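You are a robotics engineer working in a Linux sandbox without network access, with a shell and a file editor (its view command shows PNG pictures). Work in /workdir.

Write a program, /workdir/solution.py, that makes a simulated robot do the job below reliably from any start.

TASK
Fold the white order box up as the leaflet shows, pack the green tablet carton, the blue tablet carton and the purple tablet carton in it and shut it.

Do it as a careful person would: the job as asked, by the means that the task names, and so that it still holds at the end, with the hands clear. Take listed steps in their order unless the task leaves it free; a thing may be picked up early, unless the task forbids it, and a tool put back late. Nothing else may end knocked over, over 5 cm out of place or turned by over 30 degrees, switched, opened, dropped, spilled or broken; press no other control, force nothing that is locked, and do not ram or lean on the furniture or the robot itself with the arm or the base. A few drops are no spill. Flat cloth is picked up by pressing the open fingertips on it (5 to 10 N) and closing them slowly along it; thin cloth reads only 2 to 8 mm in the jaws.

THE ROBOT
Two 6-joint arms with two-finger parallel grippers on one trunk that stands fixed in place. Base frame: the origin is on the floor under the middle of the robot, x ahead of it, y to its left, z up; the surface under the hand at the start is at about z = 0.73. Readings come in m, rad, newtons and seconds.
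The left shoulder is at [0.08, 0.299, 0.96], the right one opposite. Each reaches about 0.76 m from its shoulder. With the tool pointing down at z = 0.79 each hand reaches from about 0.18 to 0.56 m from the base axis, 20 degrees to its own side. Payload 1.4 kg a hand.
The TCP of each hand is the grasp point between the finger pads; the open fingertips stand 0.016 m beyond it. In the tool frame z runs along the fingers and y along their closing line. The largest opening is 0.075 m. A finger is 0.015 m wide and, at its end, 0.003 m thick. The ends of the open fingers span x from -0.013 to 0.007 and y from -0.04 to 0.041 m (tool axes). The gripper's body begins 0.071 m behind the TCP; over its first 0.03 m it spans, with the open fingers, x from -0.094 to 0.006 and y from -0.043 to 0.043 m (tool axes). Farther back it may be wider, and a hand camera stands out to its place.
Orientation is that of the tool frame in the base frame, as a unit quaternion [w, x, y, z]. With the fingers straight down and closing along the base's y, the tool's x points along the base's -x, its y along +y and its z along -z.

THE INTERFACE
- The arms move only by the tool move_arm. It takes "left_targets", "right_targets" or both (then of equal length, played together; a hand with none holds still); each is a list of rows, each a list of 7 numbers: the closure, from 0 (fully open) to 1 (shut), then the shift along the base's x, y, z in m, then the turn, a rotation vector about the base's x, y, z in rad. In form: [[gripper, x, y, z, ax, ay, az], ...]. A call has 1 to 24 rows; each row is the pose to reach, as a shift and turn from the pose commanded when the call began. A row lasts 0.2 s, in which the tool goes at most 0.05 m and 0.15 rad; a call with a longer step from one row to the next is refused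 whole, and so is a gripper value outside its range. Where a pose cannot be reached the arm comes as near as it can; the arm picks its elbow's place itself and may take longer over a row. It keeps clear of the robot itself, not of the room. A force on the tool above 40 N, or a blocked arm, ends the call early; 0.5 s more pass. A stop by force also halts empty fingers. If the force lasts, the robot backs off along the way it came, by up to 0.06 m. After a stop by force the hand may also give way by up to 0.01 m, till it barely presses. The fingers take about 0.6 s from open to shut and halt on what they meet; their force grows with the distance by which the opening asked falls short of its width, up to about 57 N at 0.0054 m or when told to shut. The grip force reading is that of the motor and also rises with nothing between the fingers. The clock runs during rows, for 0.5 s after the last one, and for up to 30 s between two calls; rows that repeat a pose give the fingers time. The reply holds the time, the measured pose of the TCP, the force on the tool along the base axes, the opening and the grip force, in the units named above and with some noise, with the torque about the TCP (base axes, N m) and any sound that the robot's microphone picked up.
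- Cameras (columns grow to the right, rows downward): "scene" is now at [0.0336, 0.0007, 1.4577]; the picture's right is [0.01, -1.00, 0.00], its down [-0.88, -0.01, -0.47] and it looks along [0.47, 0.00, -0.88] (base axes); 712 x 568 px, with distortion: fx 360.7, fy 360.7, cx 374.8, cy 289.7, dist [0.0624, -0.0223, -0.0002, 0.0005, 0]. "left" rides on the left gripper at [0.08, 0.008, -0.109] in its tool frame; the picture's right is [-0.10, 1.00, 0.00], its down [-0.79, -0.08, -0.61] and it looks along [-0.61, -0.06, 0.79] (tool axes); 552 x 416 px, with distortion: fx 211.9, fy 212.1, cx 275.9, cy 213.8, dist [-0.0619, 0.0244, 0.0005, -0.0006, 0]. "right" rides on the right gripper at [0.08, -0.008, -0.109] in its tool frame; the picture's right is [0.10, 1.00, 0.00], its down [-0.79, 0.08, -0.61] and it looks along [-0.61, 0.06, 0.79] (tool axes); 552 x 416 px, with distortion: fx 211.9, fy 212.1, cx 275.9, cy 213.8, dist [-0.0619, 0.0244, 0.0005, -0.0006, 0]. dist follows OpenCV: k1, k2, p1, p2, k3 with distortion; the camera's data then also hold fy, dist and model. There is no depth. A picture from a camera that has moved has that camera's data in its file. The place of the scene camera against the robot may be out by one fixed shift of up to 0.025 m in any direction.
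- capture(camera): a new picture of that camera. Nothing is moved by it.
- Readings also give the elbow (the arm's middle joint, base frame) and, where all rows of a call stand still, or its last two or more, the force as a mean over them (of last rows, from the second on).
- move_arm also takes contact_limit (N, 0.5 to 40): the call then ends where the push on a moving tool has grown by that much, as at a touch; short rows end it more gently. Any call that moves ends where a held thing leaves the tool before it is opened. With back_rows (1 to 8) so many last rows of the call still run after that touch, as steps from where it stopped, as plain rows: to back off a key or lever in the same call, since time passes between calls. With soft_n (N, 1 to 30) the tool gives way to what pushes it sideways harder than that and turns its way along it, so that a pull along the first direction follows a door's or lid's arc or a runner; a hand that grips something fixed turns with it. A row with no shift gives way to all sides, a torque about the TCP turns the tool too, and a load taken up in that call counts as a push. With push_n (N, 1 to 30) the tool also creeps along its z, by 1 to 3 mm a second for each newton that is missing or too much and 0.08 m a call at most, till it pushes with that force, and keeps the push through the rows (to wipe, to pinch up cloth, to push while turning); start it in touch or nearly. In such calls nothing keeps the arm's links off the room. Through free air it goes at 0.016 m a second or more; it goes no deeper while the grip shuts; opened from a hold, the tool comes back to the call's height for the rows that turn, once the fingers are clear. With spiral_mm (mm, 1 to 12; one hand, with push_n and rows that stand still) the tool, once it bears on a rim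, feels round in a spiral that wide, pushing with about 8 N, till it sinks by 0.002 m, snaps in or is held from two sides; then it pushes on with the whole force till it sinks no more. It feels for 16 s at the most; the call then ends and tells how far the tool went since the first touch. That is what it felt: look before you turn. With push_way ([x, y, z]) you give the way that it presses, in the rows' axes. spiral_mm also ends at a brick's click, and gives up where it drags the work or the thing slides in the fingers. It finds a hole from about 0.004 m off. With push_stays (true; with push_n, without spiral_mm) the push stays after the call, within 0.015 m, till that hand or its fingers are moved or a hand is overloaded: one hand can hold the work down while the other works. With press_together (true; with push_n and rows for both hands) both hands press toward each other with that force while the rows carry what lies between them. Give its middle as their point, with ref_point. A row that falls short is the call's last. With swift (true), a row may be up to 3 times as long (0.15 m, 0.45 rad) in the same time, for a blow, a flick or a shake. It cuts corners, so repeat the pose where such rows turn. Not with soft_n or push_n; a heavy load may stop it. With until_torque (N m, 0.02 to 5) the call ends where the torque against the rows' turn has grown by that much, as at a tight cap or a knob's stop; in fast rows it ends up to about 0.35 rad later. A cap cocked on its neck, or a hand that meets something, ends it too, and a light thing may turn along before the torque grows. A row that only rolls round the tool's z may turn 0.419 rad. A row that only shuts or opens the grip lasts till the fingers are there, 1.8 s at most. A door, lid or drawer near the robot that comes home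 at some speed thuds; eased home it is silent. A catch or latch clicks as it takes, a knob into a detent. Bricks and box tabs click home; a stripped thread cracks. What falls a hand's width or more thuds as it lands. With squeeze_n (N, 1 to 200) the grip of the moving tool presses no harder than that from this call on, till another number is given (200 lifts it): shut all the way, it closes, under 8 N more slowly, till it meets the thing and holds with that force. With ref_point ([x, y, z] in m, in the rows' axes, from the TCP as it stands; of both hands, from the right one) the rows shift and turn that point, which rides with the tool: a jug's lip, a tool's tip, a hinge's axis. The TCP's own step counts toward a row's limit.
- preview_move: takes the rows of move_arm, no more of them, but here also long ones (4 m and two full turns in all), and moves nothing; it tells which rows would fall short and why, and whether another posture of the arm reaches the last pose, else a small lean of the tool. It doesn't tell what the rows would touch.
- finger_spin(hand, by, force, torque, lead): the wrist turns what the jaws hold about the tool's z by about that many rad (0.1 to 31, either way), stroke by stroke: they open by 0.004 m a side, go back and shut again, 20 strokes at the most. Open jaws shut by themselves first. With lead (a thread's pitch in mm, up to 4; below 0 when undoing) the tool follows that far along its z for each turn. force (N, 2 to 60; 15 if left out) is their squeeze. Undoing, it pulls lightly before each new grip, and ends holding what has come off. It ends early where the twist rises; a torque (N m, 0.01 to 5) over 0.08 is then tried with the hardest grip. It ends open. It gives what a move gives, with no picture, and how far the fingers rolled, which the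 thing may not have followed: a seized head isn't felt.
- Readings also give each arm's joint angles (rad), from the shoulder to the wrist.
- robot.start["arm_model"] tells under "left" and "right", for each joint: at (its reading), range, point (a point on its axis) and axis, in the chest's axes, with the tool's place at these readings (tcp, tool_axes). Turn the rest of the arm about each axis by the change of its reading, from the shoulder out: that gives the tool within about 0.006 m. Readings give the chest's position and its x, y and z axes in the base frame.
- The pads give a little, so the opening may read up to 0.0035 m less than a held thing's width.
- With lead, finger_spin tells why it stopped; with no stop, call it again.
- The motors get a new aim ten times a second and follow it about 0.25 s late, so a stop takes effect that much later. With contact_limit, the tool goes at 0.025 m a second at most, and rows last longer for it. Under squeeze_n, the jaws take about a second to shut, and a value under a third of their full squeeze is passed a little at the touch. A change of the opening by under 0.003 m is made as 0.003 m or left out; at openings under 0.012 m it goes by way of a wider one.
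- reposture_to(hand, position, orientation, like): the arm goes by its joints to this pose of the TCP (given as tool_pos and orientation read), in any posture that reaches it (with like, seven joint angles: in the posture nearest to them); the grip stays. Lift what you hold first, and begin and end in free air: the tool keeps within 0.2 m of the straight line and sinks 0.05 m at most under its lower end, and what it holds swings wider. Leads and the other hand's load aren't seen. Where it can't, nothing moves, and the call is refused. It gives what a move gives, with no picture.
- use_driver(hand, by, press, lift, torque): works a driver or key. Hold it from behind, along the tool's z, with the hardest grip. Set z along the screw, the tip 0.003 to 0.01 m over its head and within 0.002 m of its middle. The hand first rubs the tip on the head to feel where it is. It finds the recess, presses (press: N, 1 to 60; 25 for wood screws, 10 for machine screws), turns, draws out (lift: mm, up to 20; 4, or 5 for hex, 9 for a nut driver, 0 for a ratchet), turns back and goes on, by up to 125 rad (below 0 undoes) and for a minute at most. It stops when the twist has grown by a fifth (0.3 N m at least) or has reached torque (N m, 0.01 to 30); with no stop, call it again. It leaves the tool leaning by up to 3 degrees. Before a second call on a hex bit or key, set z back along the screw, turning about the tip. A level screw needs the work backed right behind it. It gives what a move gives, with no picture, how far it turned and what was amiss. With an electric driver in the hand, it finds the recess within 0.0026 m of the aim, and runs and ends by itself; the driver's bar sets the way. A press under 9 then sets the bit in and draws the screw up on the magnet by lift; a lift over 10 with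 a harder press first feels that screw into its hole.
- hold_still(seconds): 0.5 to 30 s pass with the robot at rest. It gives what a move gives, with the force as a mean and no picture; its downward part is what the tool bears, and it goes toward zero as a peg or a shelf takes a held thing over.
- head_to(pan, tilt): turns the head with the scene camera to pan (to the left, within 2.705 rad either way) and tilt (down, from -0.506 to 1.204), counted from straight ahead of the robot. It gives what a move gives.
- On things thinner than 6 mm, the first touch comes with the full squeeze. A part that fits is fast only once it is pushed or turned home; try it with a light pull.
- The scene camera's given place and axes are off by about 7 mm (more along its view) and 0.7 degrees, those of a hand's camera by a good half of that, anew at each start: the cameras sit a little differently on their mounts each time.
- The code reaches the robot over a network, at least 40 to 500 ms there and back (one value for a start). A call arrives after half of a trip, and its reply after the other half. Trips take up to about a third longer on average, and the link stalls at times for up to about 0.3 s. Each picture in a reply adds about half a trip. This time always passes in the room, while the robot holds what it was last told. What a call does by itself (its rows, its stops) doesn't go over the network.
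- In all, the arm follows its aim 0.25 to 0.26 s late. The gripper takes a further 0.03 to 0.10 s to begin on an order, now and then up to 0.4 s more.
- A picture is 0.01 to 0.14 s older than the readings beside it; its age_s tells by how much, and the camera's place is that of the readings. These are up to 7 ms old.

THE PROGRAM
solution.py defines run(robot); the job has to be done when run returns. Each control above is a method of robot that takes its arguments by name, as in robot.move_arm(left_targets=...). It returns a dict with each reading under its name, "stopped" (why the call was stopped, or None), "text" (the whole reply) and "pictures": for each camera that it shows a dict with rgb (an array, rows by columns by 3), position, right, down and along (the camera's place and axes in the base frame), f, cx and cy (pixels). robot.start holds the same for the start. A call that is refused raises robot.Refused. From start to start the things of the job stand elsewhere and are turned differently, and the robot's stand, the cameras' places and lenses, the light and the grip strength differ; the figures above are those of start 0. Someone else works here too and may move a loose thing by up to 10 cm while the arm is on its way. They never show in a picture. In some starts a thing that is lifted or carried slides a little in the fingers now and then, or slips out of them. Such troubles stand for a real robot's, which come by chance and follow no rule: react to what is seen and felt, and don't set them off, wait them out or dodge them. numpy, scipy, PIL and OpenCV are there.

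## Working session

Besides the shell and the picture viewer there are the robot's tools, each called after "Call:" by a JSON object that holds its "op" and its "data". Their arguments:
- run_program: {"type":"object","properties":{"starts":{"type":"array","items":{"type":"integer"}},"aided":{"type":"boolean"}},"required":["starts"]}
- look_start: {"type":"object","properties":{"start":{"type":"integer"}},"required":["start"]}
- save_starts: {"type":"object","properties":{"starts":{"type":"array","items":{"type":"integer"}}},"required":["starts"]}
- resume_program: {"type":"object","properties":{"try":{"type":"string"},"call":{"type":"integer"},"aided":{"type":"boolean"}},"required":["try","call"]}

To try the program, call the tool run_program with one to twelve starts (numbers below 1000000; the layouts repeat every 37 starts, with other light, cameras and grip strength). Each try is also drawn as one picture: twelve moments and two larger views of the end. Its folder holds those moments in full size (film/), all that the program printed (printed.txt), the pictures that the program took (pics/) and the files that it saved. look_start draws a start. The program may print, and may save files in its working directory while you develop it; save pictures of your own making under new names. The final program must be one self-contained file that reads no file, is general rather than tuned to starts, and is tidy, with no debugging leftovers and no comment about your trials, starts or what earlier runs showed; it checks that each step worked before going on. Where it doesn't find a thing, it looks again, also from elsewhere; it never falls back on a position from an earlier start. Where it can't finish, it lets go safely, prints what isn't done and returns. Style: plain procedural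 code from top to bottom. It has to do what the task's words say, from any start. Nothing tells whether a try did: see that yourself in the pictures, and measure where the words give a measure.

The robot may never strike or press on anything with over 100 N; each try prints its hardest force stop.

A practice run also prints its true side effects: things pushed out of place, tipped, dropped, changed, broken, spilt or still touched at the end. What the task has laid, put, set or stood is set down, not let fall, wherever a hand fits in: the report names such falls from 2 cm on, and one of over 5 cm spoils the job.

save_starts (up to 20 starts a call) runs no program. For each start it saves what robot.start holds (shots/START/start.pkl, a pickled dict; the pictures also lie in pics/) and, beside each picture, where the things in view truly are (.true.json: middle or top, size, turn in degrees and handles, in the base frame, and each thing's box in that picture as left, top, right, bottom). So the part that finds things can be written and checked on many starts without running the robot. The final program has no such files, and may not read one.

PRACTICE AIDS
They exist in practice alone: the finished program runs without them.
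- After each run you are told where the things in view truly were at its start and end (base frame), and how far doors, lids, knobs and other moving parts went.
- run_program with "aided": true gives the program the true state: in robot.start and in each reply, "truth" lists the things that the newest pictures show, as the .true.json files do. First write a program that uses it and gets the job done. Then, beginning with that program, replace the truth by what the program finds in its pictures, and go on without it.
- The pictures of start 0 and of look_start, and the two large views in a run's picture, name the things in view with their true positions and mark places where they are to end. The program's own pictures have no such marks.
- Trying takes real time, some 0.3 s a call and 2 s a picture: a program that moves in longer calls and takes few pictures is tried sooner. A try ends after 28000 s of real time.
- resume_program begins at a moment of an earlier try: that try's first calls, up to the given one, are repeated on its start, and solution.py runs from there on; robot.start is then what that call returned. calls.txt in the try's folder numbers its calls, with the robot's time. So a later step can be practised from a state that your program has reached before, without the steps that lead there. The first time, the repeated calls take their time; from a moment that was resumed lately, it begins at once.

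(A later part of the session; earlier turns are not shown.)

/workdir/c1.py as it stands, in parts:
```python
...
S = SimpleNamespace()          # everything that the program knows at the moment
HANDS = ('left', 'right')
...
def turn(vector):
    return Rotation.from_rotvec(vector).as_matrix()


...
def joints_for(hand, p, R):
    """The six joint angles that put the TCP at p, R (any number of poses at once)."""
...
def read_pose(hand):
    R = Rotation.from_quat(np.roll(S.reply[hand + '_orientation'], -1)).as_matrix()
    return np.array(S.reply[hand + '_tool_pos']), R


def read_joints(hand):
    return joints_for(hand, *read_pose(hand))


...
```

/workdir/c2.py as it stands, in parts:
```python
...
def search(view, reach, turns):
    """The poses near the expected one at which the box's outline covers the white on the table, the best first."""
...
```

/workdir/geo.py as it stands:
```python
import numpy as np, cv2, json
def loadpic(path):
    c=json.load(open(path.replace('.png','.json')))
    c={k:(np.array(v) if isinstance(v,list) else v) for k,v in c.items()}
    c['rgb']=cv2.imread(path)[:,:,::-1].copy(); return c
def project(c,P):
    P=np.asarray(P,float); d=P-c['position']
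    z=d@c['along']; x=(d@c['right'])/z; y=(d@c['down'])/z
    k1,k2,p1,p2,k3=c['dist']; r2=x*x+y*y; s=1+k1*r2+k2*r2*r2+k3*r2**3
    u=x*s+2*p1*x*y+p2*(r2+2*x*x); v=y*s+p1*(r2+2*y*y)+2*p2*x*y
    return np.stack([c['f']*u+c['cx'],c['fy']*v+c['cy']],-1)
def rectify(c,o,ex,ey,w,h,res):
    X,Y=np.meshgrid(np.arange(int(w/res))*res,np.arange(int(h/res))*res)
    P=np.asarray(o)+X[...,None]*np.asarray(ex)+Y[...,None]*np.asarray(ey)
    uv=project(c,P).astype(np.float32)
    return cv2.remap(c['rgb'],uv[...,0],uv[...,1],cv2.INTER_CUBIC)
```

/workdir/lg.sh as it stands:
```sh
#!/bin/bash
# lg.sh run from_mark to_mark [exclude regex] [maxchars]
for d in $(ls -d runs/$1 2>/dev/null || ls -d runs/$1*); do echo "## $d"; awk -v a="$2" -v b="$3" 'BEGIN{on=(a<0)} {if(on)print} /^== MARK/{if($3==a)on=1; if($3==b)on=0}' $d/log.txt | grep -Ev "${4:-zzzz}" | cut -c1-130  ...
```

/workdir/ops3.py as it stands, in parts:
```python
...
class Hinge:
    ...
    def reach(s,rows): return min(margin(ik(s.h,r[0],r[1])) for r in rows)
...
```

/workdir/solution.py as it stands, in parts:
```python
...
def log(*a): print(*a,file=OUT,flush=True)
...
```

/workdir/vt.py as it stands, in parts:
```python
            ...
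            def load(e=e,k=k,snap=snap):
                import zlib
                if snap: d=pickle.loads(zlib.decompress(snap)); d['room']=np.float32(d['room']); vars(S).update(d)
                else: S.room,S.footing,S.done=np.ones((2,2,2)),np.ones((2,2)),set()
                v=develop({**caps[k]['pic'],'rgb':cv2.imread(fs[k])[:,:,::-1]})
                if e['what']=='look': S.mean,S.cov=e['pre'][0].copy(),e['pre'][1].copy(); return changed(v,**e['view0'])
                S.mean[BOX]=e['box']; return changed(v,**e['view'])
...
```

```bash
cd /workdir && sed -n 1,400p c2.py
```

```text
# ---------------------------------------------------------------- the box's shape

def mirrored(outline):
    return [(-x, y) for x, y in outline[::-1]]


def symmetric(half):
    return half + mirrored(half)


CARD = 0.003
SIDE = [(86.5, -53.3), (127.2, -53.3), (127.2, 53.3), (86.5, 53.3)]
FRONT_EAR = [(88.7, -53.3), (88.7, -105.5), (115, -105.5), (125, -86), (125, -53.3)]
BACK_EAR = [(125.2, 53.3), (125.2, 79), (115, 99.3), (88.9, 99.3), (88.9, 53.3)]
WING = [(82, 101), (88, 102.7), (94, 106.3), (101, 113.7), (108.5, 125), (115, 139), (115, 179.3), (82, 192.3)]
SLOT = [(29.4, -52), (29.4, -48), (65, -48), (65, -52)]
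SLOTS = [SLOT, mirrored(SLOT)]
# Each panel on the flat blank (mm; x to the box's right, y toward the lid):
# what it hangs on, a point of its crease, the way from the crease into it, and its outline.
PANELS = {
    'floor': (None, (0, 0), (0, 1), symmetric([(86.5, -56.5), (86.5, 56.5)])),
    'right side': ('floor', (86.5, 0), (1, 0), SIDE),
    'left side': ('floor', (-86.5, 0), (-1, 0), mirrored(SIDE)),
    'right front ear': ('right side', (107, -53.3), (0, -1), FRONT_EAR),
    'left front ear': ('left side', (-107, -53.3), (0, -1), mirrored(FRONT_EAR)),
    'right back ear': ('right side', (107, 53.3), (0, 1), BACK_EAR),
    'left back ear': ('left side', (-107, 53.3), (0, 1), mirrored(BACK_EAR)),
    'front wall': ('floor', (0, -56.5), (0, -1), symmetric([(86.5, -97.6), (86.5, -56.5)])),
    'wall top': ('front wall', (0, -97.6), (0, -1), symmetric([(83.3, -104.4), (83.3, -97.6)])),
    'inner wall': ('wall top', (0, -104.4), (0, -1), symmetric(
        [(29.5, -142.2), (31, -145.3), (63.5, -145.3), (65, -142.2), (80.5, -142.2), (83.2, -104.4)])),
    'back wall': ('floor', (0, 56.5), (0, 1), symmetric([(86.5, 56.5), (86.5, 96.5), (82, 97.6)])),
    'lid': ('back wall', (0, 97.6), (0, 1), symmetric([(82, 97.6), (82, 199), (76.5, 200.6)])),
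    'right lid wing': ('lid', (82, 159), (1, 0), WING),
    'left lid wing': ('lid', (-82, 159), (-1, 0), mirrored(WING)),
    'lid flap': ('lid', (0, 200.6), (0, 1), symmetric([(76.5, 200.6), (65.5, 233.3)])),
}
NAMES = list(PANELS)

# One Kalman filter holds the box (x, y, turn and the 14 fold angles), the error of the scene camera
# and, for each arm, the lasting and the momentary errors of its joints.
BOX, SCENE = slice(0, 17), slice(17, 23)
ARM = {'left': slice(23, 35), 'right': slice(35, 47)}
FOLD = {name: 2 + i for i, name in enumerate(NAMES) if i}


def angle(name):
    return S.mean[FOLD[name]]


def expect(index, value, spread):
    """Replace what the filter holds at index by a new guess."""
    index = np.arange(len(S.mean))[index].reshape(-1)
    S.mean[index] = value
    S.cov[index, :] = S.cov[:, index] = 0
    S.cov[index, index] = np.square(spread)


def loosen(shift, degrees):
    """The box may have slid by about so much."""
    S.cov[:3, :3] += np.diag([shift, shift, degrees]) ** 2


def apart(first, second):
    """How far two places (x, y, turn) differ, a turn counting as its way at 0.1 m."""
    return np.hypot(np.linalg.norm(first[:2] - second[:2]), 0.1 * np.radians(wrap(first[2] - second[2])))


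def on_box(box, x, y, z):
    """The point that lies x, y mm from the middle of the box's floor and z mm over the table."""
    return np.array([box[0], box[1], TABLE]) + about(UP, box[2]) @ np.array([x, y, z]) / 1000


def panel_frames(box):
    """For each panel, the turn and the shift that take the flat blank to where it is."""
    R, t = [about(UP, box[2])], [np.array([box[0], box[1], TABLE + CARD / 2])]
    for fold, (parent, crease, (x, y), _) in zip(box[3:], list(PANELS.values())[1:]):
        j, crease = NAMES.index(parent), np.array([*crease, 0]) / 1000
        K = np.array([[0, 0, -x], [0, 0, -y], [x, y, 0]])
        F = np.eye(3) + sind(fold) * K + (1 - cosd(fold)) * K @ K
        R.append(R[j] @ F)
        t.append(t[j] + R[j] @ (crease - F @ crease))
    return np.array(R), np.array(t)


def panel_corners(box):
    return [np.c_[np.array(panel[3]) / 1000, np.zeros(len(panel[3]))] @ R.T + t
            for panel, R, t in zip(PANELS.values(), *panel_frames(box))]


def cut_edge_points():
    """Points along all cut edges of the blank: panel number, x, y and the outward direction."""
    points = []
    for k, panel in enumerate(PANELS.values()):
        others = [np.float32(PANELS[name][3]) for name in NAMES if name != NAMES[k]]
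        for outline in [panel[3]] + (SLOTS if k == 0 else []):
            for a, b in zip(np.array(outline, float), np.roll(outline, -1, 0)):
                length = np.linalg.norm(b - a)
                out = (b - a)[::-1] * [1, -1] / length
                count = int(length / 4 + 0.5)
                for p in a + np.outer((np.arange(count) + 0.5) / count, b - a):
                    if all(cv2.pointPolygonTest(o, tuple(p + 0.7 * out), False) <= 0 for o in others):
                        points.append((k, *p / 1000, *out))
    return np.array(points)


EDGE = cut_edge_points()
OWNER = EDGE[:, 0].astype(int)


def inside(outline, p):
    a = np.array(outline) / 1000
    b = np.roll(a, -1, 0)
    x, y = p[:, :1], p[:, 1:2]
    crossing = a[:, 0] + (y - a[:, 1]) * (b[:, 0] - a[:, 0]) / (b[:, 1] - a[:, 1] + 1e-12)
    return (((a[:, 1] > y) != (b[:, 1] > y)) & (x < crossing)).sum(1) % 2 == 1


def ray_hits(eye, points, R, t):
    """For each panel, where the rays from the eye to the points meet it: 1 at the point, inf if missed."""
    hits = np.full((len(R), len(points)), np.inf)
    for k, panel in enumerate(PANELS.values()):
        start, way = (eye - t[k]) @ R[k], (points - eye) @ R[k]
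        share = (np.sign(start[2]) * CARD / 2 - start[2]) / (way[:, 2] + 1e-12)
        p = start + share[:, None] * way
        met = (share > 0) & inside(panel[3], p)
        if k == 0:
            met &= ~inside(SLOTS[0], p) & ~inside(SLOTS[1], p)
        hits[k, met] = share[met]
    return hits


# ---------------------------------------------------------------- pictures

def project(view, points):
    d = (points - view.at) @ view.R
    x, y = np.moveaxis(d[..., :2] / np.maximum(d[..., 2:], 1e-3), -1, 0)
    k1, k2, p1, p2, k3 = view.dist
    r = np.minimum(x * x + y * y, 3)
    s = 1 + r * (k1 + r * (k2 + r * k3))
    uv = np.stack([x * s + 2 * p1 * x * y + p2 * (r + 2 * x * x), y * s + p1 * (r + 2 * y * y) + 2 * p2 * x * y], -1)
    return uv * view.focal + view.middle


def sample(image, uv):
    flat = np.clip(uv.reshape(-1, uv.shape[-2], 2), -9999, 9999).astype(np.float32)
    return cv2.remap(image, flat[..., 0], flat[..., 1], cv2.INTER_LINEAR).reshape(uv.shape[:-1] + image.shape[2:])


def nudged(view, nudge):
    R = turn(nudge[3:])
    return changed(view, at=view.pivot + nudge[:3] + R @ (view.at - view.pivot), R=R @ view.R, pivot=view.pivot + nudge[:3])


def develop(picture):
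    """A picture as brightness, warmth of colour and a mask of what the dark robot doesn't hide."""
    u, _, v = np.linalg.svd(np.array([picture['right'], picture['down'], picture['along']], float).T)
    rgb = cv2.GaussianBlur(picture['rgb'].astype(np.float32), (0, 0), 0.7) + 6
    light = np.log(rgb.mean(2))
    dark = cv2.morphologyEx(np.uint8(light < np.percentile(light, 90) - 0.95), cv2.MORPH_OPEN, np.ones((5, 5)))
    at = np.array(picture['position'], float)
    return SimpleNamespace(at=at, pivot=at, R=u @ v, dist=picture['dist'], focal=np.array([picture['f'], picture['fy']]),
                           middle=np.array([picture['cx'], picture['cy']]), rgb=rgb, light=light,
                           warm=np.log(rgb[..., 0] / rgb[..., 2]), seen=1 - np.float32(cv2.dilate(dark, np.ones((7, 7)))))


# The outline of a fingertip as its hand's camera sees it: a point (mm; y from the pad outward)
# and a direction out of the finger, in tool axes.
FINGERTIP = np.array([(x, 0.3, z, 0, -1, 0) for x, z in ((4, 16), (1, 16), (-2, 16), (-4.5, 16), (-7.5, 14), (-10, 11.5))]
                     + [(7, y, z, 0, 1, 0.3) for y, z in ((2.8, 13), (3.4, 10), (4.1, 6), (4.8, 2), (5.6, -3), (6.6, -8))]
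                     + [(6.6, 1.7, 15.4, 0.8, 0, 0.6)] * 3) / 1000
MOUNT_SHIFTS = np.stack(np.meshgrid(*[np.arange(-9, 9.1, 0.6) / 1000] * 3), -1).reshape(-1, 3)


def mount_shift(hand, view, p, R):
    """Where the camera truly sits on the hand (read at p, R), from where its pictures show the open fingertips."""
    if opening(hand) > OPEN - 0.5 and S.mount_looks[hand] < 8:
        tips = np.vstack([(FINGERTIP + [0, OPEN / 2000, 0, 0, 0, 0]) * [1, s, 1, 1, s, 1] for s in (1, -1)])
        outside, within = (sample(view.light, project(view, (tips[:, :3] + s * tips[:, 3:] - MOUNT_SHIFTS[:, None]) @ R.T + p))
                           for s in (0.9, -0.9))
        S.mount_score[hand] += np.clip(outside - within, -1, 1).sum(1)
        S.mount_looks[hand] += 1
    score = S.mount_score[hand] / max(S.mount_looks[hand], 1) - dot(MOUNT_SHIFTS, MOUNT_SHIFTS) / 0.015 ** 2
    weight = np.exp((score - score.max()) * 2)
    return weight @ MOUNT_SHIFTS / weight.sum()


def picture(camera):
    """A new picture, placed as well as is known, and how the filter's state moves that camera."""
    wait()
    view = develop(S.robot.capture(camera=camera)['pictures'][camera])
    link = np.zeros((23, len(S.mean)))
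    link[:17, BOX] = np.eye(17)
    if camera == 'scene':
        link[17:, SCENE] = np.eye(6)
        return changed(nudged(view, S.mean[SCENE]), link=link, camera=camera)
    p, R = read_pose(camera)
    mount_at, mount_R = S.mount.setdefault(camera, ((view.at - p) @ R, R.T @ view.R))
    R = view.R @ mount_R.T
    p = view.at - R @ mount_at
    mount_at = mount_at + mount_shift(camera, view, p, R)
    expect(slice(ARM[camera].start + 6, ARM[camera].stop), 0, np.radians([0.15, 0.15, 0.2, 0.35, 0.35, 0.3]))
    p, R, J = pose_for(camera, joints_for(camera, p, R) + joint_error(camera))
    link[17:, ARM[camera]] = np.hstack([J, J])
    return changed(view, at=p + R @ mount_at, pivot=p, R=R @ mount_R, link=link, camera=camera)


def visible(view, points):
    d = (points - view.at) @ view.R
    return (np.hypot(d[..., 0], d[..., 1]) < 1.7 * d[..., 2]) & (sample(view.seen, project(view, points)) > 0.99)


def ground_grid(centre, reach, step):
    x, y = np.meshgrid(*[c + np.arange(-round(reach / step), round(reach / step) + 1) * step for c in centre[:2]], indexing='ij')
    return np.stack([x, y, np.full_like(x, TABLE)], -1)


def add_whiteness(view, box):
    """Rate each pixel from 0 (as warm as the table, or dark) to 1 (as neutral as the card)."""
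    ground = ground_grid(box, 0.26, 0.008).reshape(-1, 3)
    ground = ground[visible(view, ground) & (np.hypot(*(ground[:, :2] - box[:2]).T) < 0.26)]
    if len(ground) < 50:
        view.white = 0 * view.light
        return
    warm, light = (sample(image, project(view, ground)) for image in (view.warm, view.light))
    bright = light > np.percentile(light, 90) - 0.5
    table = np.percentile(warm[bright], 93)
    for _ in range(3):
        table = np.median(warm[bright & (warm > table - 0.09)])
    card = bright & (warm < table - 0.13) & (warm > table - 0.42)
    card = np.median(warm[card]) if card.sum() > 20 else table - 0.25
    lit = np.clip((view.light - np.percentile(light, 80) + 1.1) / 0.5, 0, 1)
    view.white = np.float32(np.clip((table - view.warm) / (table - card), 0, 1) * lit)
    view.levels = table, card


def edge_places(box, face):
    R, t = panel_frames(box)
    return np.einsum('nij,nj->ni', R[OWNER], np.c_[EDGE[:, 1:3], face * CARD / 2]) + t[OWNER]


def contour(view, box):
    """The cut edges as the view would show them: pixel, direction across and how much each counts."""
    R, t = panel_frames(box)
    face = np.sign(dot(view.at - t, R[:, :, 2]))[OWNER]
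    points = edge_places(box, face)
    normal = R[OWNER, :, 2]
    out = np.einsum('nij,nj->ni', R[OWNER, :, :2], EDGE[:, 3:])
    uv = project(view, points)
    along = project(view, points + 0.001 * np.cross(normal, out)) - uv
    size = np.linalg.norm(along, axis=1)
    across = along[:, ::-1] * [1, -1] / (size[:, None] + 1e-9)
    spread = dot(project(view, points + 0.001 * out) - uv, across)
    across *= np.sign(spread)[:, None]
    beside = points + out * (0.0015 / np.maximum(abs(spread), 0.3))[:, None]
    hits = ray_hits(view.at, np.vstack([points, beside]), R, t)
    hits[np.tile(OWNER, 2), np.arange(2 * len(points))] = np.inf
    before, behind = hits.min(0).reshape(2, -1)
    cut_shows = dot(project(view, points - (face * CARD)[:, None] * normal) - uv, across) > 0.8
    tucked = ('front' in S.done) & np.char.endswith(NAMES, 'front ear')[OWNER]
    weight = ((before > 0.985) & visible(view, points) & ~tucked) * np.minimum(size * 4, 3) / 3
    return SimpleNamespace(uv=uv, across=across, face=face, weight=weight, plain=np.isinf(behind) | cut_shows)


def edge_strength(view, edges, reach, span):
    """How much the picture looks like each edge at each offset across it."""
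    offsets = np.arange(-reach - span, reach + span + 0.01, 0.5)
    lines = edges.uv[:, None] + offsets[:, None] * edges.across[:, None]
    m = int(2 * span)
    kernel = np.r_[np.ones(m), 0, -np.ones(m)][None] / m
    white, light = (cv2.filter2D(sample(image, lines), -1, kernel)[:, m:-m] for image in (view.white, view.light))
    clear = cv2.erode(np.float32(sample(view.seen, lines) > 0.99), np.ones((1, 2 * m + 1)))[:, m:-m]
    shade = np.where(edges.plain, 0.5, 1)[:, None] * np.minimum(abs(light) * 4, 0.6)
    return offsets[m:-m], np.maximum(white, shade) * clear


def agreement(view, box, reach=1):
    """For each edge point, its weight and how well the picture bears it out."""
    edges = contour(view, box)
    return edges.weight, np.minimum(edge_strength(view, edges, reach, 1.5)[1].max(1), 0.5) * 2


def fit(view, guess, prior, reaches):
    """Pull the box and the camera (17 + 6 numbers) from the guess onto the edges in the picture."""
    start = np.r_[S.mean[BOX], np.zeros(6)]
    state = np.r_[guess, np.zeros(23 - len(guess))]
    probes = np.r_[1e-4, 1e-4, np.full(15, 0.05), np.full(3, 1e-4), np.full(3, 5e-4)]
    for reach in reaches:
        edges = contour(nudged(view, state[17:]), state[BOX])
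        offsets, strength = edge_strength(view, edges, reach, max(1.5, reach // 5))
        J = np.stack([dot(project(nudged(view, s[17:]), edge_places(s[BOX], edges.face)) - edges.uv, edges.across)
                      for s in state + np.diag(probes)], 1) / probes
        change = np.zeros(23)
        for width in np.maximum(reach * np.array([0.7, 0.5, 0.35, 0.25]), 0.8):
            vote = np.maximum(strength - 0.12, 0) ** 2 * np.exp(-0.5 * ((offsets - (J @ change)[:, None]) / width) ** 2)
            total = vote.sum(1)
            weighted = J.T * edges.weight * total / (total + 0.15) / (width ** 2 + 1) / 3
            information = weighted @ J
            pull = np.linalg.solve(np.eye(23) + information @ prior,
                                   weighted @ (vote @ offsets / (total + 1e-9) + J @ (state - start)))
            change = start + prior @ pull - state
        state = state + change
    weight, match = agreement(nudged(view, state[17:]), state[BOX])
    return SimpleNamespace(state=state, pull=pull, information=information, quality=weight @ match / (weight.sum() + 10),
                           score=weight @ (match - 0.4))


def search(view, reach, turns):
    """The poses near the expected one at which the box's outline covers the white on the table, the best first."""
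    step, box = 0.004, S.mean[BOX]
    ground = ground_grid(box, reach + 0.28, step)
    footing = look_up(S.footing, ground)
    white = np.float32((2 * sample(view.white, project(view, ground)) - 1) * visible(view, ground))
    white[(footing < 0) & (white > 0)] = 0
    found = []
    for degrees in turns:
        turned = box + degrees * np.eye(17)[2]
        shape = np.zeros((141, 141), np.uint8)
        for corners in panel_corners(turned):
            shadow = view.at + (corners - view.at) * (view.at[2] - TABLE) / np.maximum(view.at[2] - corners[:, 2:], 0.02)
            cv2.fillPoly(shape, [np.int32(((shadow[:, 1::-1] - box[1::-1]) / step + 70) * 16)], 1, shift=4)
        rim = np.ones((7, 7))
        pattern = 2.0 * shape - cv2.dilate(shape, rim) - 0.7 * cv2.erode(shape, rim)
        scores = cv2.matchTemplate(white, np.float32(pattern), cv2.TM_CCORR)
        shift = np.array(np.unravel_index(scores.argmax(), scores.shape)) - (len(scores) - 1) / 2
        found.append((scores.max(), turned + np.r_[shift * step, np.zeros(15)]))
    poses = []
    for _, guess in sorted(found, key=lambda each: -each[0]):
        if all(apart(guess, each) > 0.02 for each in poses):
            poses.append(guess)
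    return poses


def scan(view, box, index, values):
    """The box with one fold set to the value that the picture bears out best."""
    boxes = np.tile(box, (len(values), 1))
    boxes[:, index] = values
    return boxes[np.argmax([weight @ (match - 0.4) for weight, match in (agreement(view, each, 2) for each in boxes)])]


def believe(view, result):
    """Take a fit into the filter; gives the view with its camera put right."""
    spread = S.cov @ view.link.T
    S.mean = S.mean + spread @ result.pull
    S.cov = S.cov - spread @ np.linalg.solve(np.eye(23) + result.information @ view.link @ spread, result.information) @ spread.T
    S.cov = (S.cov + S.cov.T) / 2
    if view.camera != 'scene':
        p, R = pose(view.camera)
        S.aim[view.camera] = changed(S.aim[view.camera], p=p, R=R)
    return nudged(view, result.state[17:])


def refit(view, guess, prior, unsure):
    """Fit the box from a guess, trying each fold in `unsure` all through its range."""
    result = fit(view, guess, prior, (12, 8, 4, 3, 2))
    for name, (low, high) in unsure.items():
        box = scan(nudged(view, result.state[17:]), result.state[BOX], FOLD[name], np.arange(low, high + 1, 3))
        result = fit(view, np.r_[box, result.state[17:]], prior, (6, 4, 3, 2))
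    return result


def look(view, unsure=None, reach=0.12, turns=range(-40, 41, 4), least=0.5):
    """Update the box from a picture; `unsure` names folds with the range in which each may lie.

    Gives the view, or None if the box isn't seen within the reach and the turns of where it was expected.
    """
    unsure = unsure or {}
    loosen(0.0005, 0.2)
    S.cov[3:17, 3:17] += np.diag(S.mean[3:17] > 3) * 0.7 ** 2
    for name in unsure:
        expect(FOLD[name], angle(name), 30)
    add_whiteness(view, S.mean[BOX])
    prior = view.link @ S.cov @ view.link.T
    result = max((refit(view, guess, prior, unsure) for guess in (S.mean[BOX], search(view, 0.03, range(-12, 13, 3))[0])),
                 key=lambda each: each.score)
    wide, doubtful = np.diag(np.r_[0.1, 0.1, 30, np.zeros(20)]) ** 2, result.quality < 0.6
    others = [refit(view, guess, prior + wide, unsure) for guess in search(view, reach, turns)[:4 if doubtful else 1]
              if doubtful or apart(guess, result.state) > 0.015]
    moved = max(others or [result], key=lambda each: each.score)
    if moved.quality > 0.54 and moved.score > 1.15 * max(result.score, 0) + 5:
        loosen(0.1, 30)
        result = moved
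    S.quality = result.quality  #dev
    return believe(view, result) if result.quality > least else None
```

```bash
cd /workdir && for s in 148 150 151 153; do ./lg.sh 084_start$s 4 5 zzzz 1200; done; cat > tlag.py <<'E'
from vt import *
import zlib
for r in sys.argv[1:]:
    L=pickle.load(open(f'runs/{r}/log.pkl','rb'))
    for e in L:
        if e['what']=='mark' and e['tag'] in(2,4,5):
            d=pickle.loads(zlib.decompress(e['snap'])); print(r,e['tag'],*[h[0]+str((d['lag'][h].T*1000).round().astype(int).tolist()).replace(',','') for h in HANDS])
E
python3 tlag.py 084_start149 084_start148 084_start150 084_start151
```

```text
## runs/084_start148
plan front 16 [0.41 0.1 178.64] legs 1|leg left right -1 [0.41 0.1 178.64]|L 403 l q76 [-3 6 1]|grip 2.4|L 411 l q78 [-3 6 0]|way (right, 1) [0.25]|L 417 r q83 [-2 5 1]|L 422 l q80 [-1 6 1]|grip 2.4|0 [-2 1] 22/57/1 S88/88 E88/86|1 [-6 -1] 55/39/-1 S88/88 E88/86|2 [-5 1] 72/34/-2 S88/87 E88/88|L 432 l q80 [-2 5 1] fw29/31|0 [1 -2] 31/54/2 S88/87 E88/87|1 [-1 1] 46/66/4 S88/87 E88/87|2 [-1 -0] 60/69/4 S88/87 E88/87|3 [-1 -3] 66/66/4 S88/87 E88/87|4 [2 1] 70/66/4 S88/87 E88/87|5 [2 -1] 81/55/3 S88/87 E89/88|6 [-1 3] 90/66/4 S88/88 E90/91|7 [3 2] 87/83/6 S88/88 E89/89|8 [2 4] 86/98/10 S90/90 E90/90|9 [1 -1] 87/98/14 S90/90 E90/90|pinched 17 88/98/58 S90/90 E90/90|squeezed 8.4 17 90/69/111 S88/88 E90/90|!! 463 seat_tabs [heard: click, click]|eased 2 90/81/100 S88/88 E90/90|L 468 l q82 [0 4 1]|== MARK 5 call 468 t 808 [0.41 0.1 178.64] Rs88 Ls88 Rfe90 Lfe90 Rbe88 Lbe87 fw89 wt80 iw98|
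## runs/084_start150
plan front 15 [0.4 0.14 -185 ] legs 1|leg left left -1 [0.4 0.14 -185 ]|L 385 l q77 [11 -3 -1]|grip 2.2|L 395 l q73 [10 -4 -1]|way (right, 1) [0.24]|L 401 r q76 [10 -3 -0]|L 406 l q76 [7 -2 -0]|grip 2.2|0 [-1 -1] 18/58/2 S86/87 E91/87|1 [2 2] 40/52/1 S86/87 E91/87|2 [-2 -1] 69/37/-2 S86/87 E91/87|L 416 l q77 [6 -3 0] fw30/32 wt58/50|0 [1 -2] 32/50/2 S86/87 E91/87|1 [-2 1] 43/70/5 S86/87 E91/87|2 [-2 0] 47/86/7 S86/87 E91/87|3 [0 -1] 59/79/6 S86/87 E91/87|4 [1 2] 66/77/5 S86/87 E91/87|5 [2 1] 76/66/4 S86/87 E91/88|6 [-2 2] 90/68/4 S87/87 E92/91|7 [1 1] 88/82/6 S88/88 E92/89|8 [1 3] 87/97/9 S90/90 E90/90|9 [1 2] 87/98/24 S90/90 E90/90|pinched 19 88/98/59 S90/90 E90/90|squeezed 8.4 13 90/70/110 S88/88 E90/90|!! 450 seat_tabs [heard: click, click]|eased 2 90/80/101 S88/88 E90/90|L 455 l q77 [7 0 -0]|== MARK 5 call 455 t 759 [0.39 0.14 -186.27] Rs88 Ls88 Rfe90 Lfe90 Rbe85 Lbe86 fw89 wt80 iw99|
## runs/084_start151
plan front 17 [0.37 -0.04 371.48] legs 1|leg right left 1 [0.37 -0.04 11.48]|L 348 r q74 [-6 -3 -0]|grip 2.3|L 356 r q72 [-6 -3 -0]|way (left, -1) [0.26]|L 362 l q81 [-6 -3 -0]|L 367 r q70 [-5 -3 -0]|grip 2.3|0 [-1 4] 18/61/0 S84/87 E84/88|1 [-5 -0] 52/44/-2 S84/87 E84/88|2 [-6 -0] 74/33/-4 S83/87 E87/88|L 377 r q65 [-6 -3 -0] fw32/31|0 [0 -1] 31/54/2 S83/87 E85/88|1 [0 -1] 45/62/2 S83/87 E85/88|2 [-1 -2] 53/75/3 S83/87 E85/88|3 [-1 -2] 62/73/4 S83/87 E85/88|4 [1 2] 66/73/3 S83/87 E85/88|5 [1 0] 76/63/3 S83/87 E87/88|6 [-1 3] 85/72/4 S83/87 E92/89|7 [3 3] 84/88/6 S88/88 E91/89|8 [3 1] 84/95/11 S90/90 E89/89|9 [1 -3] 84/94/17 S90/90 E89/89|pinched 17 88/98/59 S90/90 E90/90|squeezed 15.2 19 90/80/85 S88/89 E90/90|squeezed 8.7 14 90/69/111 S88/88 E90/90|eased 0 90/70/110 S88/88 E90/90|squeezed 8.4 9 90/70/111 S88/88 E90/90|!! 426 seat_tabs [heard: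 click, click]|eased 2 90/80/100 S89/89 E90/90|L 431 r q75 [-6 -4 -1]|== MARK 5 call 431 t 704 [0.37 -0.04 11.31] Rs89 Ls89 Rfe90 Lfe90 Rbe89 Lbe86 fw89 wt80 iw99|
## runs/084_start153
plan front 20 [0.37 0.08 186.77] legs 1|leg left right -1 [0.37 0.08 -173.23]|L 365 l q84 [16 -7 -0]|grip 2.1|L 374 l q79 [20 -6 -1]|way (right, 1) [0.22]|L 380 r q85 [19 -5 -1]|L 385 l q79 [17 -7 -1]|grip 2.1|0 [-2 -1] 23/56/1 S85/83 E87/88|1 [-5 -3] 51/43/-1 S85/83 E87/88|2 [-4 -0] 70/36/-3 S85/83 E87/88|L 395 l q81 [15 -7 -0] fw29/32|0 [0 1] 32/52/2 S85/83 E87/88|1 [0 0] 43/65/3 S85/83 E87/88|2 [-1 -2] 55/72/4 S85/83 E87/88|3 [-1 0] 60/76/4 S85/83 E87/88|4 [2 1] 67/69/4 S85/83 E87/88|5 [1 -1] 80/55/3 S85/83 E88/88|6 [-2 -1] 89/59/3 S85/84 E92/94|7 [1 3] 86/84/6 S88/87 E90/93|8 [2 1] 84/94/9 S90/90 E89/91|9 [1 5] 87/94/33 S89/90 E89/89|pinched 19 88/98/59 S90/90 E90/90|squeezed 12.5 16 90/71/101 S88/88 E90/90|squeezed 8.3 10 90/69/111 S88/88 E90/90|!! 426 seat_tabs [heard: click, click]|eased 2 90/80/100 S88/88 E90/90|L 431 l q77 [16 -7 0]|== MARK 5 call 431 t 707 [0.36 0.08 -172 ] Rs88 Ls88 Rfe90 Lfe90 Rbe86 Lbe88 fw89 wt80 iw99|
084_start149 2 l[[-5 5 -5 -3 -10 -7] [1 19 11 14 3 16]] r[[-2 -13 2 4 23 -6] [4 17 11 9 23 16]]
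084_start149 4 l[[21 25 12 -25 16 21] [14 11 16 10 0 17]] r[[0 -13 8 5 7 -13] [4 23 12 16 21 15]]
084_start148 2 l[[-3 4 -6 1 0 -3] [2 13 12 11 8 13]] r[[-1 -1 -4 5 6 2] [0 23 10 24 19 14]]
084_start148 4 l[[1 -3 2 -3 8 5] [3 22 9 16 20 13]] r[[-1 5 -1 -3 6 0] [0 19 12 20 19 15]]
084_start148 5 l[[-1 -1 -4 -8 7 -4] [3 19 14 19 15 11]] r[[0 2 1 -6 -1 -1] [1 17 11 24 15 15]]
084_start150 2 l[[4 -2 -10 17 22 -1] [1 24 17 27 15 13]] r[[-1 5 -1 -9 -1 -2] [1 17 10 17 6 7]]
084_start150 4 l[[-3 -25 25 -25 9 0] [7 6 35 35 18 21]] r[[-1 5 -1 -9 -1 -2] [1 17 10 17 6 7]]
084_start150 5 l[[4 9 -23 25 25 20] [4 23 22 6 19 24]] r[[0 5 -7 -12 -3 0] [2 16 17 19 11 8]]
084_start151 2 l[[-1 -9 -11 12 25 14] [5 19 9 11 19 17]] r[[1 5 -4 -6 0 -1] [1 14 8 20 6 11]]
084_start151 4 l[[5 -7 -11 20 25 14] [9 23 12 15 16 16]] r[[-7 -3 -16 25 7 -4] [4 17 12 20 12 11]]
084_start151 5 l[[6 -6 -6 -1 9 6] [9 23 14 30 14 21]] r[[-1 0 -3 3 3 4] [3 6 15 17 12 11]]
```

```bash
cd /workdir && cat vt.py | head -30; cat > tl3.py <<'E'
from vt import *
for r in sys.argv[1:]:
    L=pickle.load(open(f'runs/{r}/log.pkl','rb')); sent={}; print('##',r)
    prev=None
    for e in L:
        if 'left_tool_pos' not in e: continue
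        if e['what']=='move_arm':
            h=[k[:-8] for k in e['args'] if 'targets' in k][0]; rows=e['args'][h+'_targets']
            S.reply=e
            short=re.search(r'out of reach.*?row (\d+).*?short by ([\d.]+) m', e['text'])
            if h in sent and not e['stopped']:
                row=np.array(rows[int(short[1])-1 if short else -1]); p,R=sent[h]; sent[h]=(p+row[1:4],turn(row[4:])@R)
                d=joints_for(h,*sent[h])-read_joints(h)
                if abs(d).max()>0.06 and np.linalg.norm(e[h+'_contact_force'])<6.5 and read_joints(h)[2]>0.8 and e['call']<int(400): print(e['call'],h[0],'n',len(rows),(d*1000).round().astype(int),read_joints(h).round(2),np.round(e[h+'_contact_force']),'short' if short else '',e['args'].get('squeeze_n'))
            else:
                for x in HANDS:
                    if e['stopped'] or x not in sent: sent[x]=read_pose(x)
E
python3 tl3.py 084_start149 084_start150 084_start151 | head -60
```

```text
import numpy as np, cv2, pickle, json, glob, os, sys, time
np.set_printoptions(precision=4,suppress=True,linewidth=200)
for _f in sorted(glob.glob('/workdir/c[0-9].py')): exec(compile(open(_f).read(),_f,'exec'))
import geo
def truthb(T):
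    b=T['box']; return np.array([*b['centre'][:2],b['yaw']]+[T[n]['now'] if n in T else 0 for n in NAMES[1:]])
def draw(v,b,up=1):
    im=cv2.resize(np.uint8(np.clip(v.rgb-6,0,255)),None,fx=up,fy=up,interpolation=cv2.INTER_CUBIC); e=contour(v,b); w,m=agreement(v,b)
    for i in np.flatnonzero(w>0):
        cv2.circle(im,tuple(((e.uv[i]+.5)*up*16-8).astype(int).tolist()),14,(0,160,0) if m[i]>.5 else (255,0,0),-1,cv2.LINE_AA,4)
    return im
def sheet(ims,n,f='pics/v1.png'):
    H,W=np.max([i.shape[:2] for i in ims],0); ims=[np.pad(i,((0,H-i.shape[0]),(0,W-i.shape[1]),(0,0))) for i in ims]
    ims=list(ims)+[ims[0]*0]*(-len(ims)%n); cv2.imwrite('/workdir/'+f,np.vstack([np.hstack(ims[i:i+n]) for i in range(0,len(ims),n)])[:,:,::-1])
def looks(run):
    """yield (entry, loader) for each logged look; loader() sets S and gives the view"""
    L=pickle.load(open(f'/workdir/runs/{run}/log.pkl','rb')); fs=sorted(glob.glob(f'/workdir/runs/{run}/pics/*.png'),key=lambda f:int(os.path.basename(f).split('_')[0]))
    caps=[e for e in L if e['what']=='capture']; fs=fs[len(fs)-len(caps):]; k=-1; snap=None; out=[]
    for e in L:
        if e['what']=='capture': k+=1
        if e['what']=='mark': snap=e['snap']
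        if e['what'] in('look','carton'):
            def load(e=e,k=k,snap=snap):
                import zlib
                if snap: d=pickle.loads(zlib.decompress(snap)); d['room']=np.float32(d['room']); vars(S).update(d)
                else: S.room,S.footing,S.done=np.ones((2,2,2)),np.ones((2,2)),set()
                v=develop({**caps[k]['pic'],'rgb':cv2.imread(fs[k])[:,:,::-1]})
                if e['what']=='look': S.mean,S.cov=e['pre'][0].copy(),e['pre'][1].copy(); return changed(v,**e['view0'])
                S.mean[BOX]=e['box']; return changed(v,**e['view'])
            out.append((e,load))
## 084_start149
279 l n 15 [ 11  67   5 -38   4  -8] [-0.93  0.57  1.96  0.58  0.01  0.22] [-0. -1.  1.]  None
286 l n 4 [  3  67  -2 -30  15   1] [-0.91  0.84  1.4   0.88  0.1   0.15] [-1.  1.  0.]  None
309 l n 2 [  0  73  24 -38 -14  -1] [-0.54  0.79  1.55  0.74  0.    0.63] [-0.  1.  4.]  None
318 l n 3 [ -1  67  15 -46  11  -1] [-0.93  0.55  2.02  0.53  0.03  0.23] [-0. -0.  1.]  None
319 l n 1 [ 10  63  -5 -20   7  17] [-0.92  0.56  2.    0.55  0.03  0.25] [-2.  2.  0.]  40
321 l n 15 [ -5  60  11 -61   8  -7] [-1.01  1.01  1.15  0.95  0.02 -0.1 ] [-1.  3.  4.]  None
381 l n 24 [ 20 -17  47 -61  17 -10] [-0.52  1.    1.19  0.95 -0.01 -1.35] [ 2. -3. -1.]  None
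382 l n 8 [ 17  25  55 -87  14 -11] [-0.4   0.9   1.39  0.88 -0.01 -1.85] [1. 0. 4.]  None
383 l n 6 [ 17 -11  57 -75  13  15] [-0.4   0.83  1.29  1.03 -0.01 -1.86] [-0. -0. -1.]  200
386 l n 24 [ 25  -2  68 -43  30  54] [ 0.9   0.04  1.73  1.26 -0.02 -0.44] [0. 2. 1.]  200
387 l n 4 [ 26   9  60 -43  24  38] [ 1.24 -0.16  1.86  1.3  -0.   -0.05] [1. 1. 1.]  200
394 l n 21 [  9  60  18 -50  18  28] [-0.09  0.51  1.87  0.76  0.37  0.07] [-0. -0.  1.]  200
397 l n 3 [ 13  67  -5 -45   3  10] [-0.12  0.63  1.92  0.59  0.36 -0.  ] [ 1.  1. -1.]  None
398 l n 1 [ 13  70 -23 -26  12  20] [-0.12  0.63  1.92  0.57  0.36 -0.  ] [-2.  1.  0.]  40
## 084_start150
97 r n 10 [ 23  10  27  79   2 -19] [ 0.71  0.88  1.69  0.05 -0.06  1.45] [ 2. -1.  4.]  None
206 l n 6 [ -9  11 -71  78  18   3] [-0.25  0.84  1.32  1.02  0.05  1.06] [ 0.  1. -1.]  200
229 l n 18 [  0 -24  56 -63  -6 -19] [ 0.13  0.62  1.77  0.78  0.03 -1.74] [-1. -0.  1.]  200
232 l n 4 [-10 -24  71 -80  17  -2] [ 0.12  0.71  1.78  0.69  0.04 -1.74] [ 0. -0.  1.]  None
233 l n 1 [-19 -65  69 -70 -14 -26] [ 0.12  0.68  1.8   0.66  0.03 -1.75] [ 2.  0. -2.]  None
234 l n 1 [-19 -62  66 -62 -14 -25] [ 0.11  0.66  1.81  0.65  0.02 -1.75] [ 3.  1. -1.]  None
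235 l n 3 [-19 -20  66 -69 -12 -23] [ 0.11  0.71  1.82  0.61  0.02 -1.76] [-0.  0.  1.]  None
236 l n 2 [-18 -60  65 -68  -8 -26] [ 0.11  0.69  1.86  0.58  0.01 -1.76] [ 4.  1. -1.]  None
237 l n 1 [-14 -62  64 -66  12 -24] [ 0.11  0.69  1.86  0.57  0.03 -1.76] [ 1.  1. -1.]  None
238 l n 1 [ -8 -64  62 -64 -10  -8] [ 0.11  0.69  1.87  0.57  0.02 -1.76] [ 2.  1. -1.]  None
254 l n 4 [  3  43 -63  58  19   9] [-0.48  0.99  1.27  0.86 -0.03  1.03] [-0.  1.  2.]  None
255 l n 1 [ -1  47 -95 108  25 -18] [-0.48  0.99  1.23  0.9  -0.03  1.02] [-3.  2.  1.]  None
256 l n 1 [   3   51 -104  100   22    7] [-0.48  1.    1.19  0.93 -0.02  1.03] [-2.  1.  0.]  None
258 l n 3 [ -9  -5 -56  66   6 -15] [-0.49  0.97  1.31  0.81 -0.02  1.01] [ 4. -1. -2.]  None
259 l n 1 [ -6  57 -67  88   1   9] [-0.49  0.98  1.31  0.82 -0.02  1.01] [-1.  0.  3.]  None
260 l n 1 [ -1  60 -74  99   1  -2] [-0.49  0.98  1.3   0.82 -0.02  1.01] [-1.  0.  4.]  None
269 l n 18 [ -9   7 -71  67  23  24] [-0.49  0.9   1.29  0.92 -0.03  1.  ] [ 3. -0. -0.]  None
273 l n 4 [-11 -28  31 -61   7 -38] [-0.23  0.33  2.27  0.7   0.04 -1.97] [ 0. -0. -0.]  200
342 l n 2 [ 15 -29  -8  34  61  23] [-0.05  0.66  1.65  0.89 -0.   -0.01] [-0. -0. -1.]  None
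368 l n 2 [  9 -20 -19  33  63  27] [-0.06  0.65  1.66  0.89  0.   -0.04] [-0.  1. -1.]  None
371 l n 16 [-14 -26  73 -78  14 -28] [-0.19  0.97  1.12  1.18  0.06 -1.72] [1. 1. 0.]  200
374 l n 3 [ -7 -23  73 -68   4  -3] [-0.22  0.98  1.19  1.03  0.05 -1.72] [-0. -0.  0.]  None
375 l n 1 [  2 -41  81 -73 -15 -26] [-0.21  0.99  1.19  1.03  0.04 -1.74] [1. 0. 1.]  None
376 l n 3 [ -2 -25  86 -80  -6 -18] [-0.21  1.01  1.2   0.99  0.03 -1.75] [-0.  0.  1.]  None
377 l n 1 [-12 -63  80 -73  -5 -17] [-0.21  1.01  1.25  0.96  0.03 -1.75] [ 2. -0. -0.]  40
379 l n 2 [-12 -50  77 -84  -6 -16] [-0.21  1.01  1.26  0.97  0.03 -1.75] [ 1. -0. -0.]  None
380 l n 6 [ -2 -67  64 -53  -4   4] [-0.21  0.97  1.1   1.15  0.03 -1.73] [-0.  0. -1.]  200
383 l n 1 [ -1 -74  84 -88  -9 -27] [-0.21  0.95  1.19  1.1   0.03 -1.74] [ 2. -0.  0.]  200
386 l n 3 [ -2 -24  78 -75  -7 -19] [-0.2   0.97  1.24  1.01  0.02 -1.75] [-0. -1.  1.]  None
387 l n 1 [-12 -57  72 -64  18   8] [-0.21  0.97  1.24  1.    0.03 -1.74] [ 2.  0. -1.]  None
388 l n 1 [-12 -62  72 -62 -10 -23] [-0.21  0.97  1.24  1.    0.03 -1.75] [ 1. -0. -1.]  None
389 l n 3 [-12 -24  78 -69  -8 -17] [-0.21  1.    1.25  0.97  0.02 -1.76] [-0.  0.  1.]  None
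390 l n 1 [-13 -65  60 -55  -6 -14] [-0.21  1.    1.29  0.94  0.02 -1.76] [2. 0. 0.]  40
392 l n 4 [-12 -40  67 -70  -8 -23] [-0.27  0.95  1.38  0.91  0.02 -1.8 ] [2. 0. 3.]  None
## 084_start151
151 l n 2 [  6 -31   7  17  60  28] [-0.38  0.56  1.8   0.78 -0.   -0.32] [ 2. -1.  0.]  None
179 l n 2 [  3 -26  -1   3  62  34] [-0.36  0.55  1.81  0.77 -0.01 -0.31] [ 2. -0. -1.]  None
398 r n 3 [ 10 -15  -8  17  65  10] [ 0.32  0.78  1.76  0.52 -0.65  0.12] [ 1. -0.  2.]  None
```

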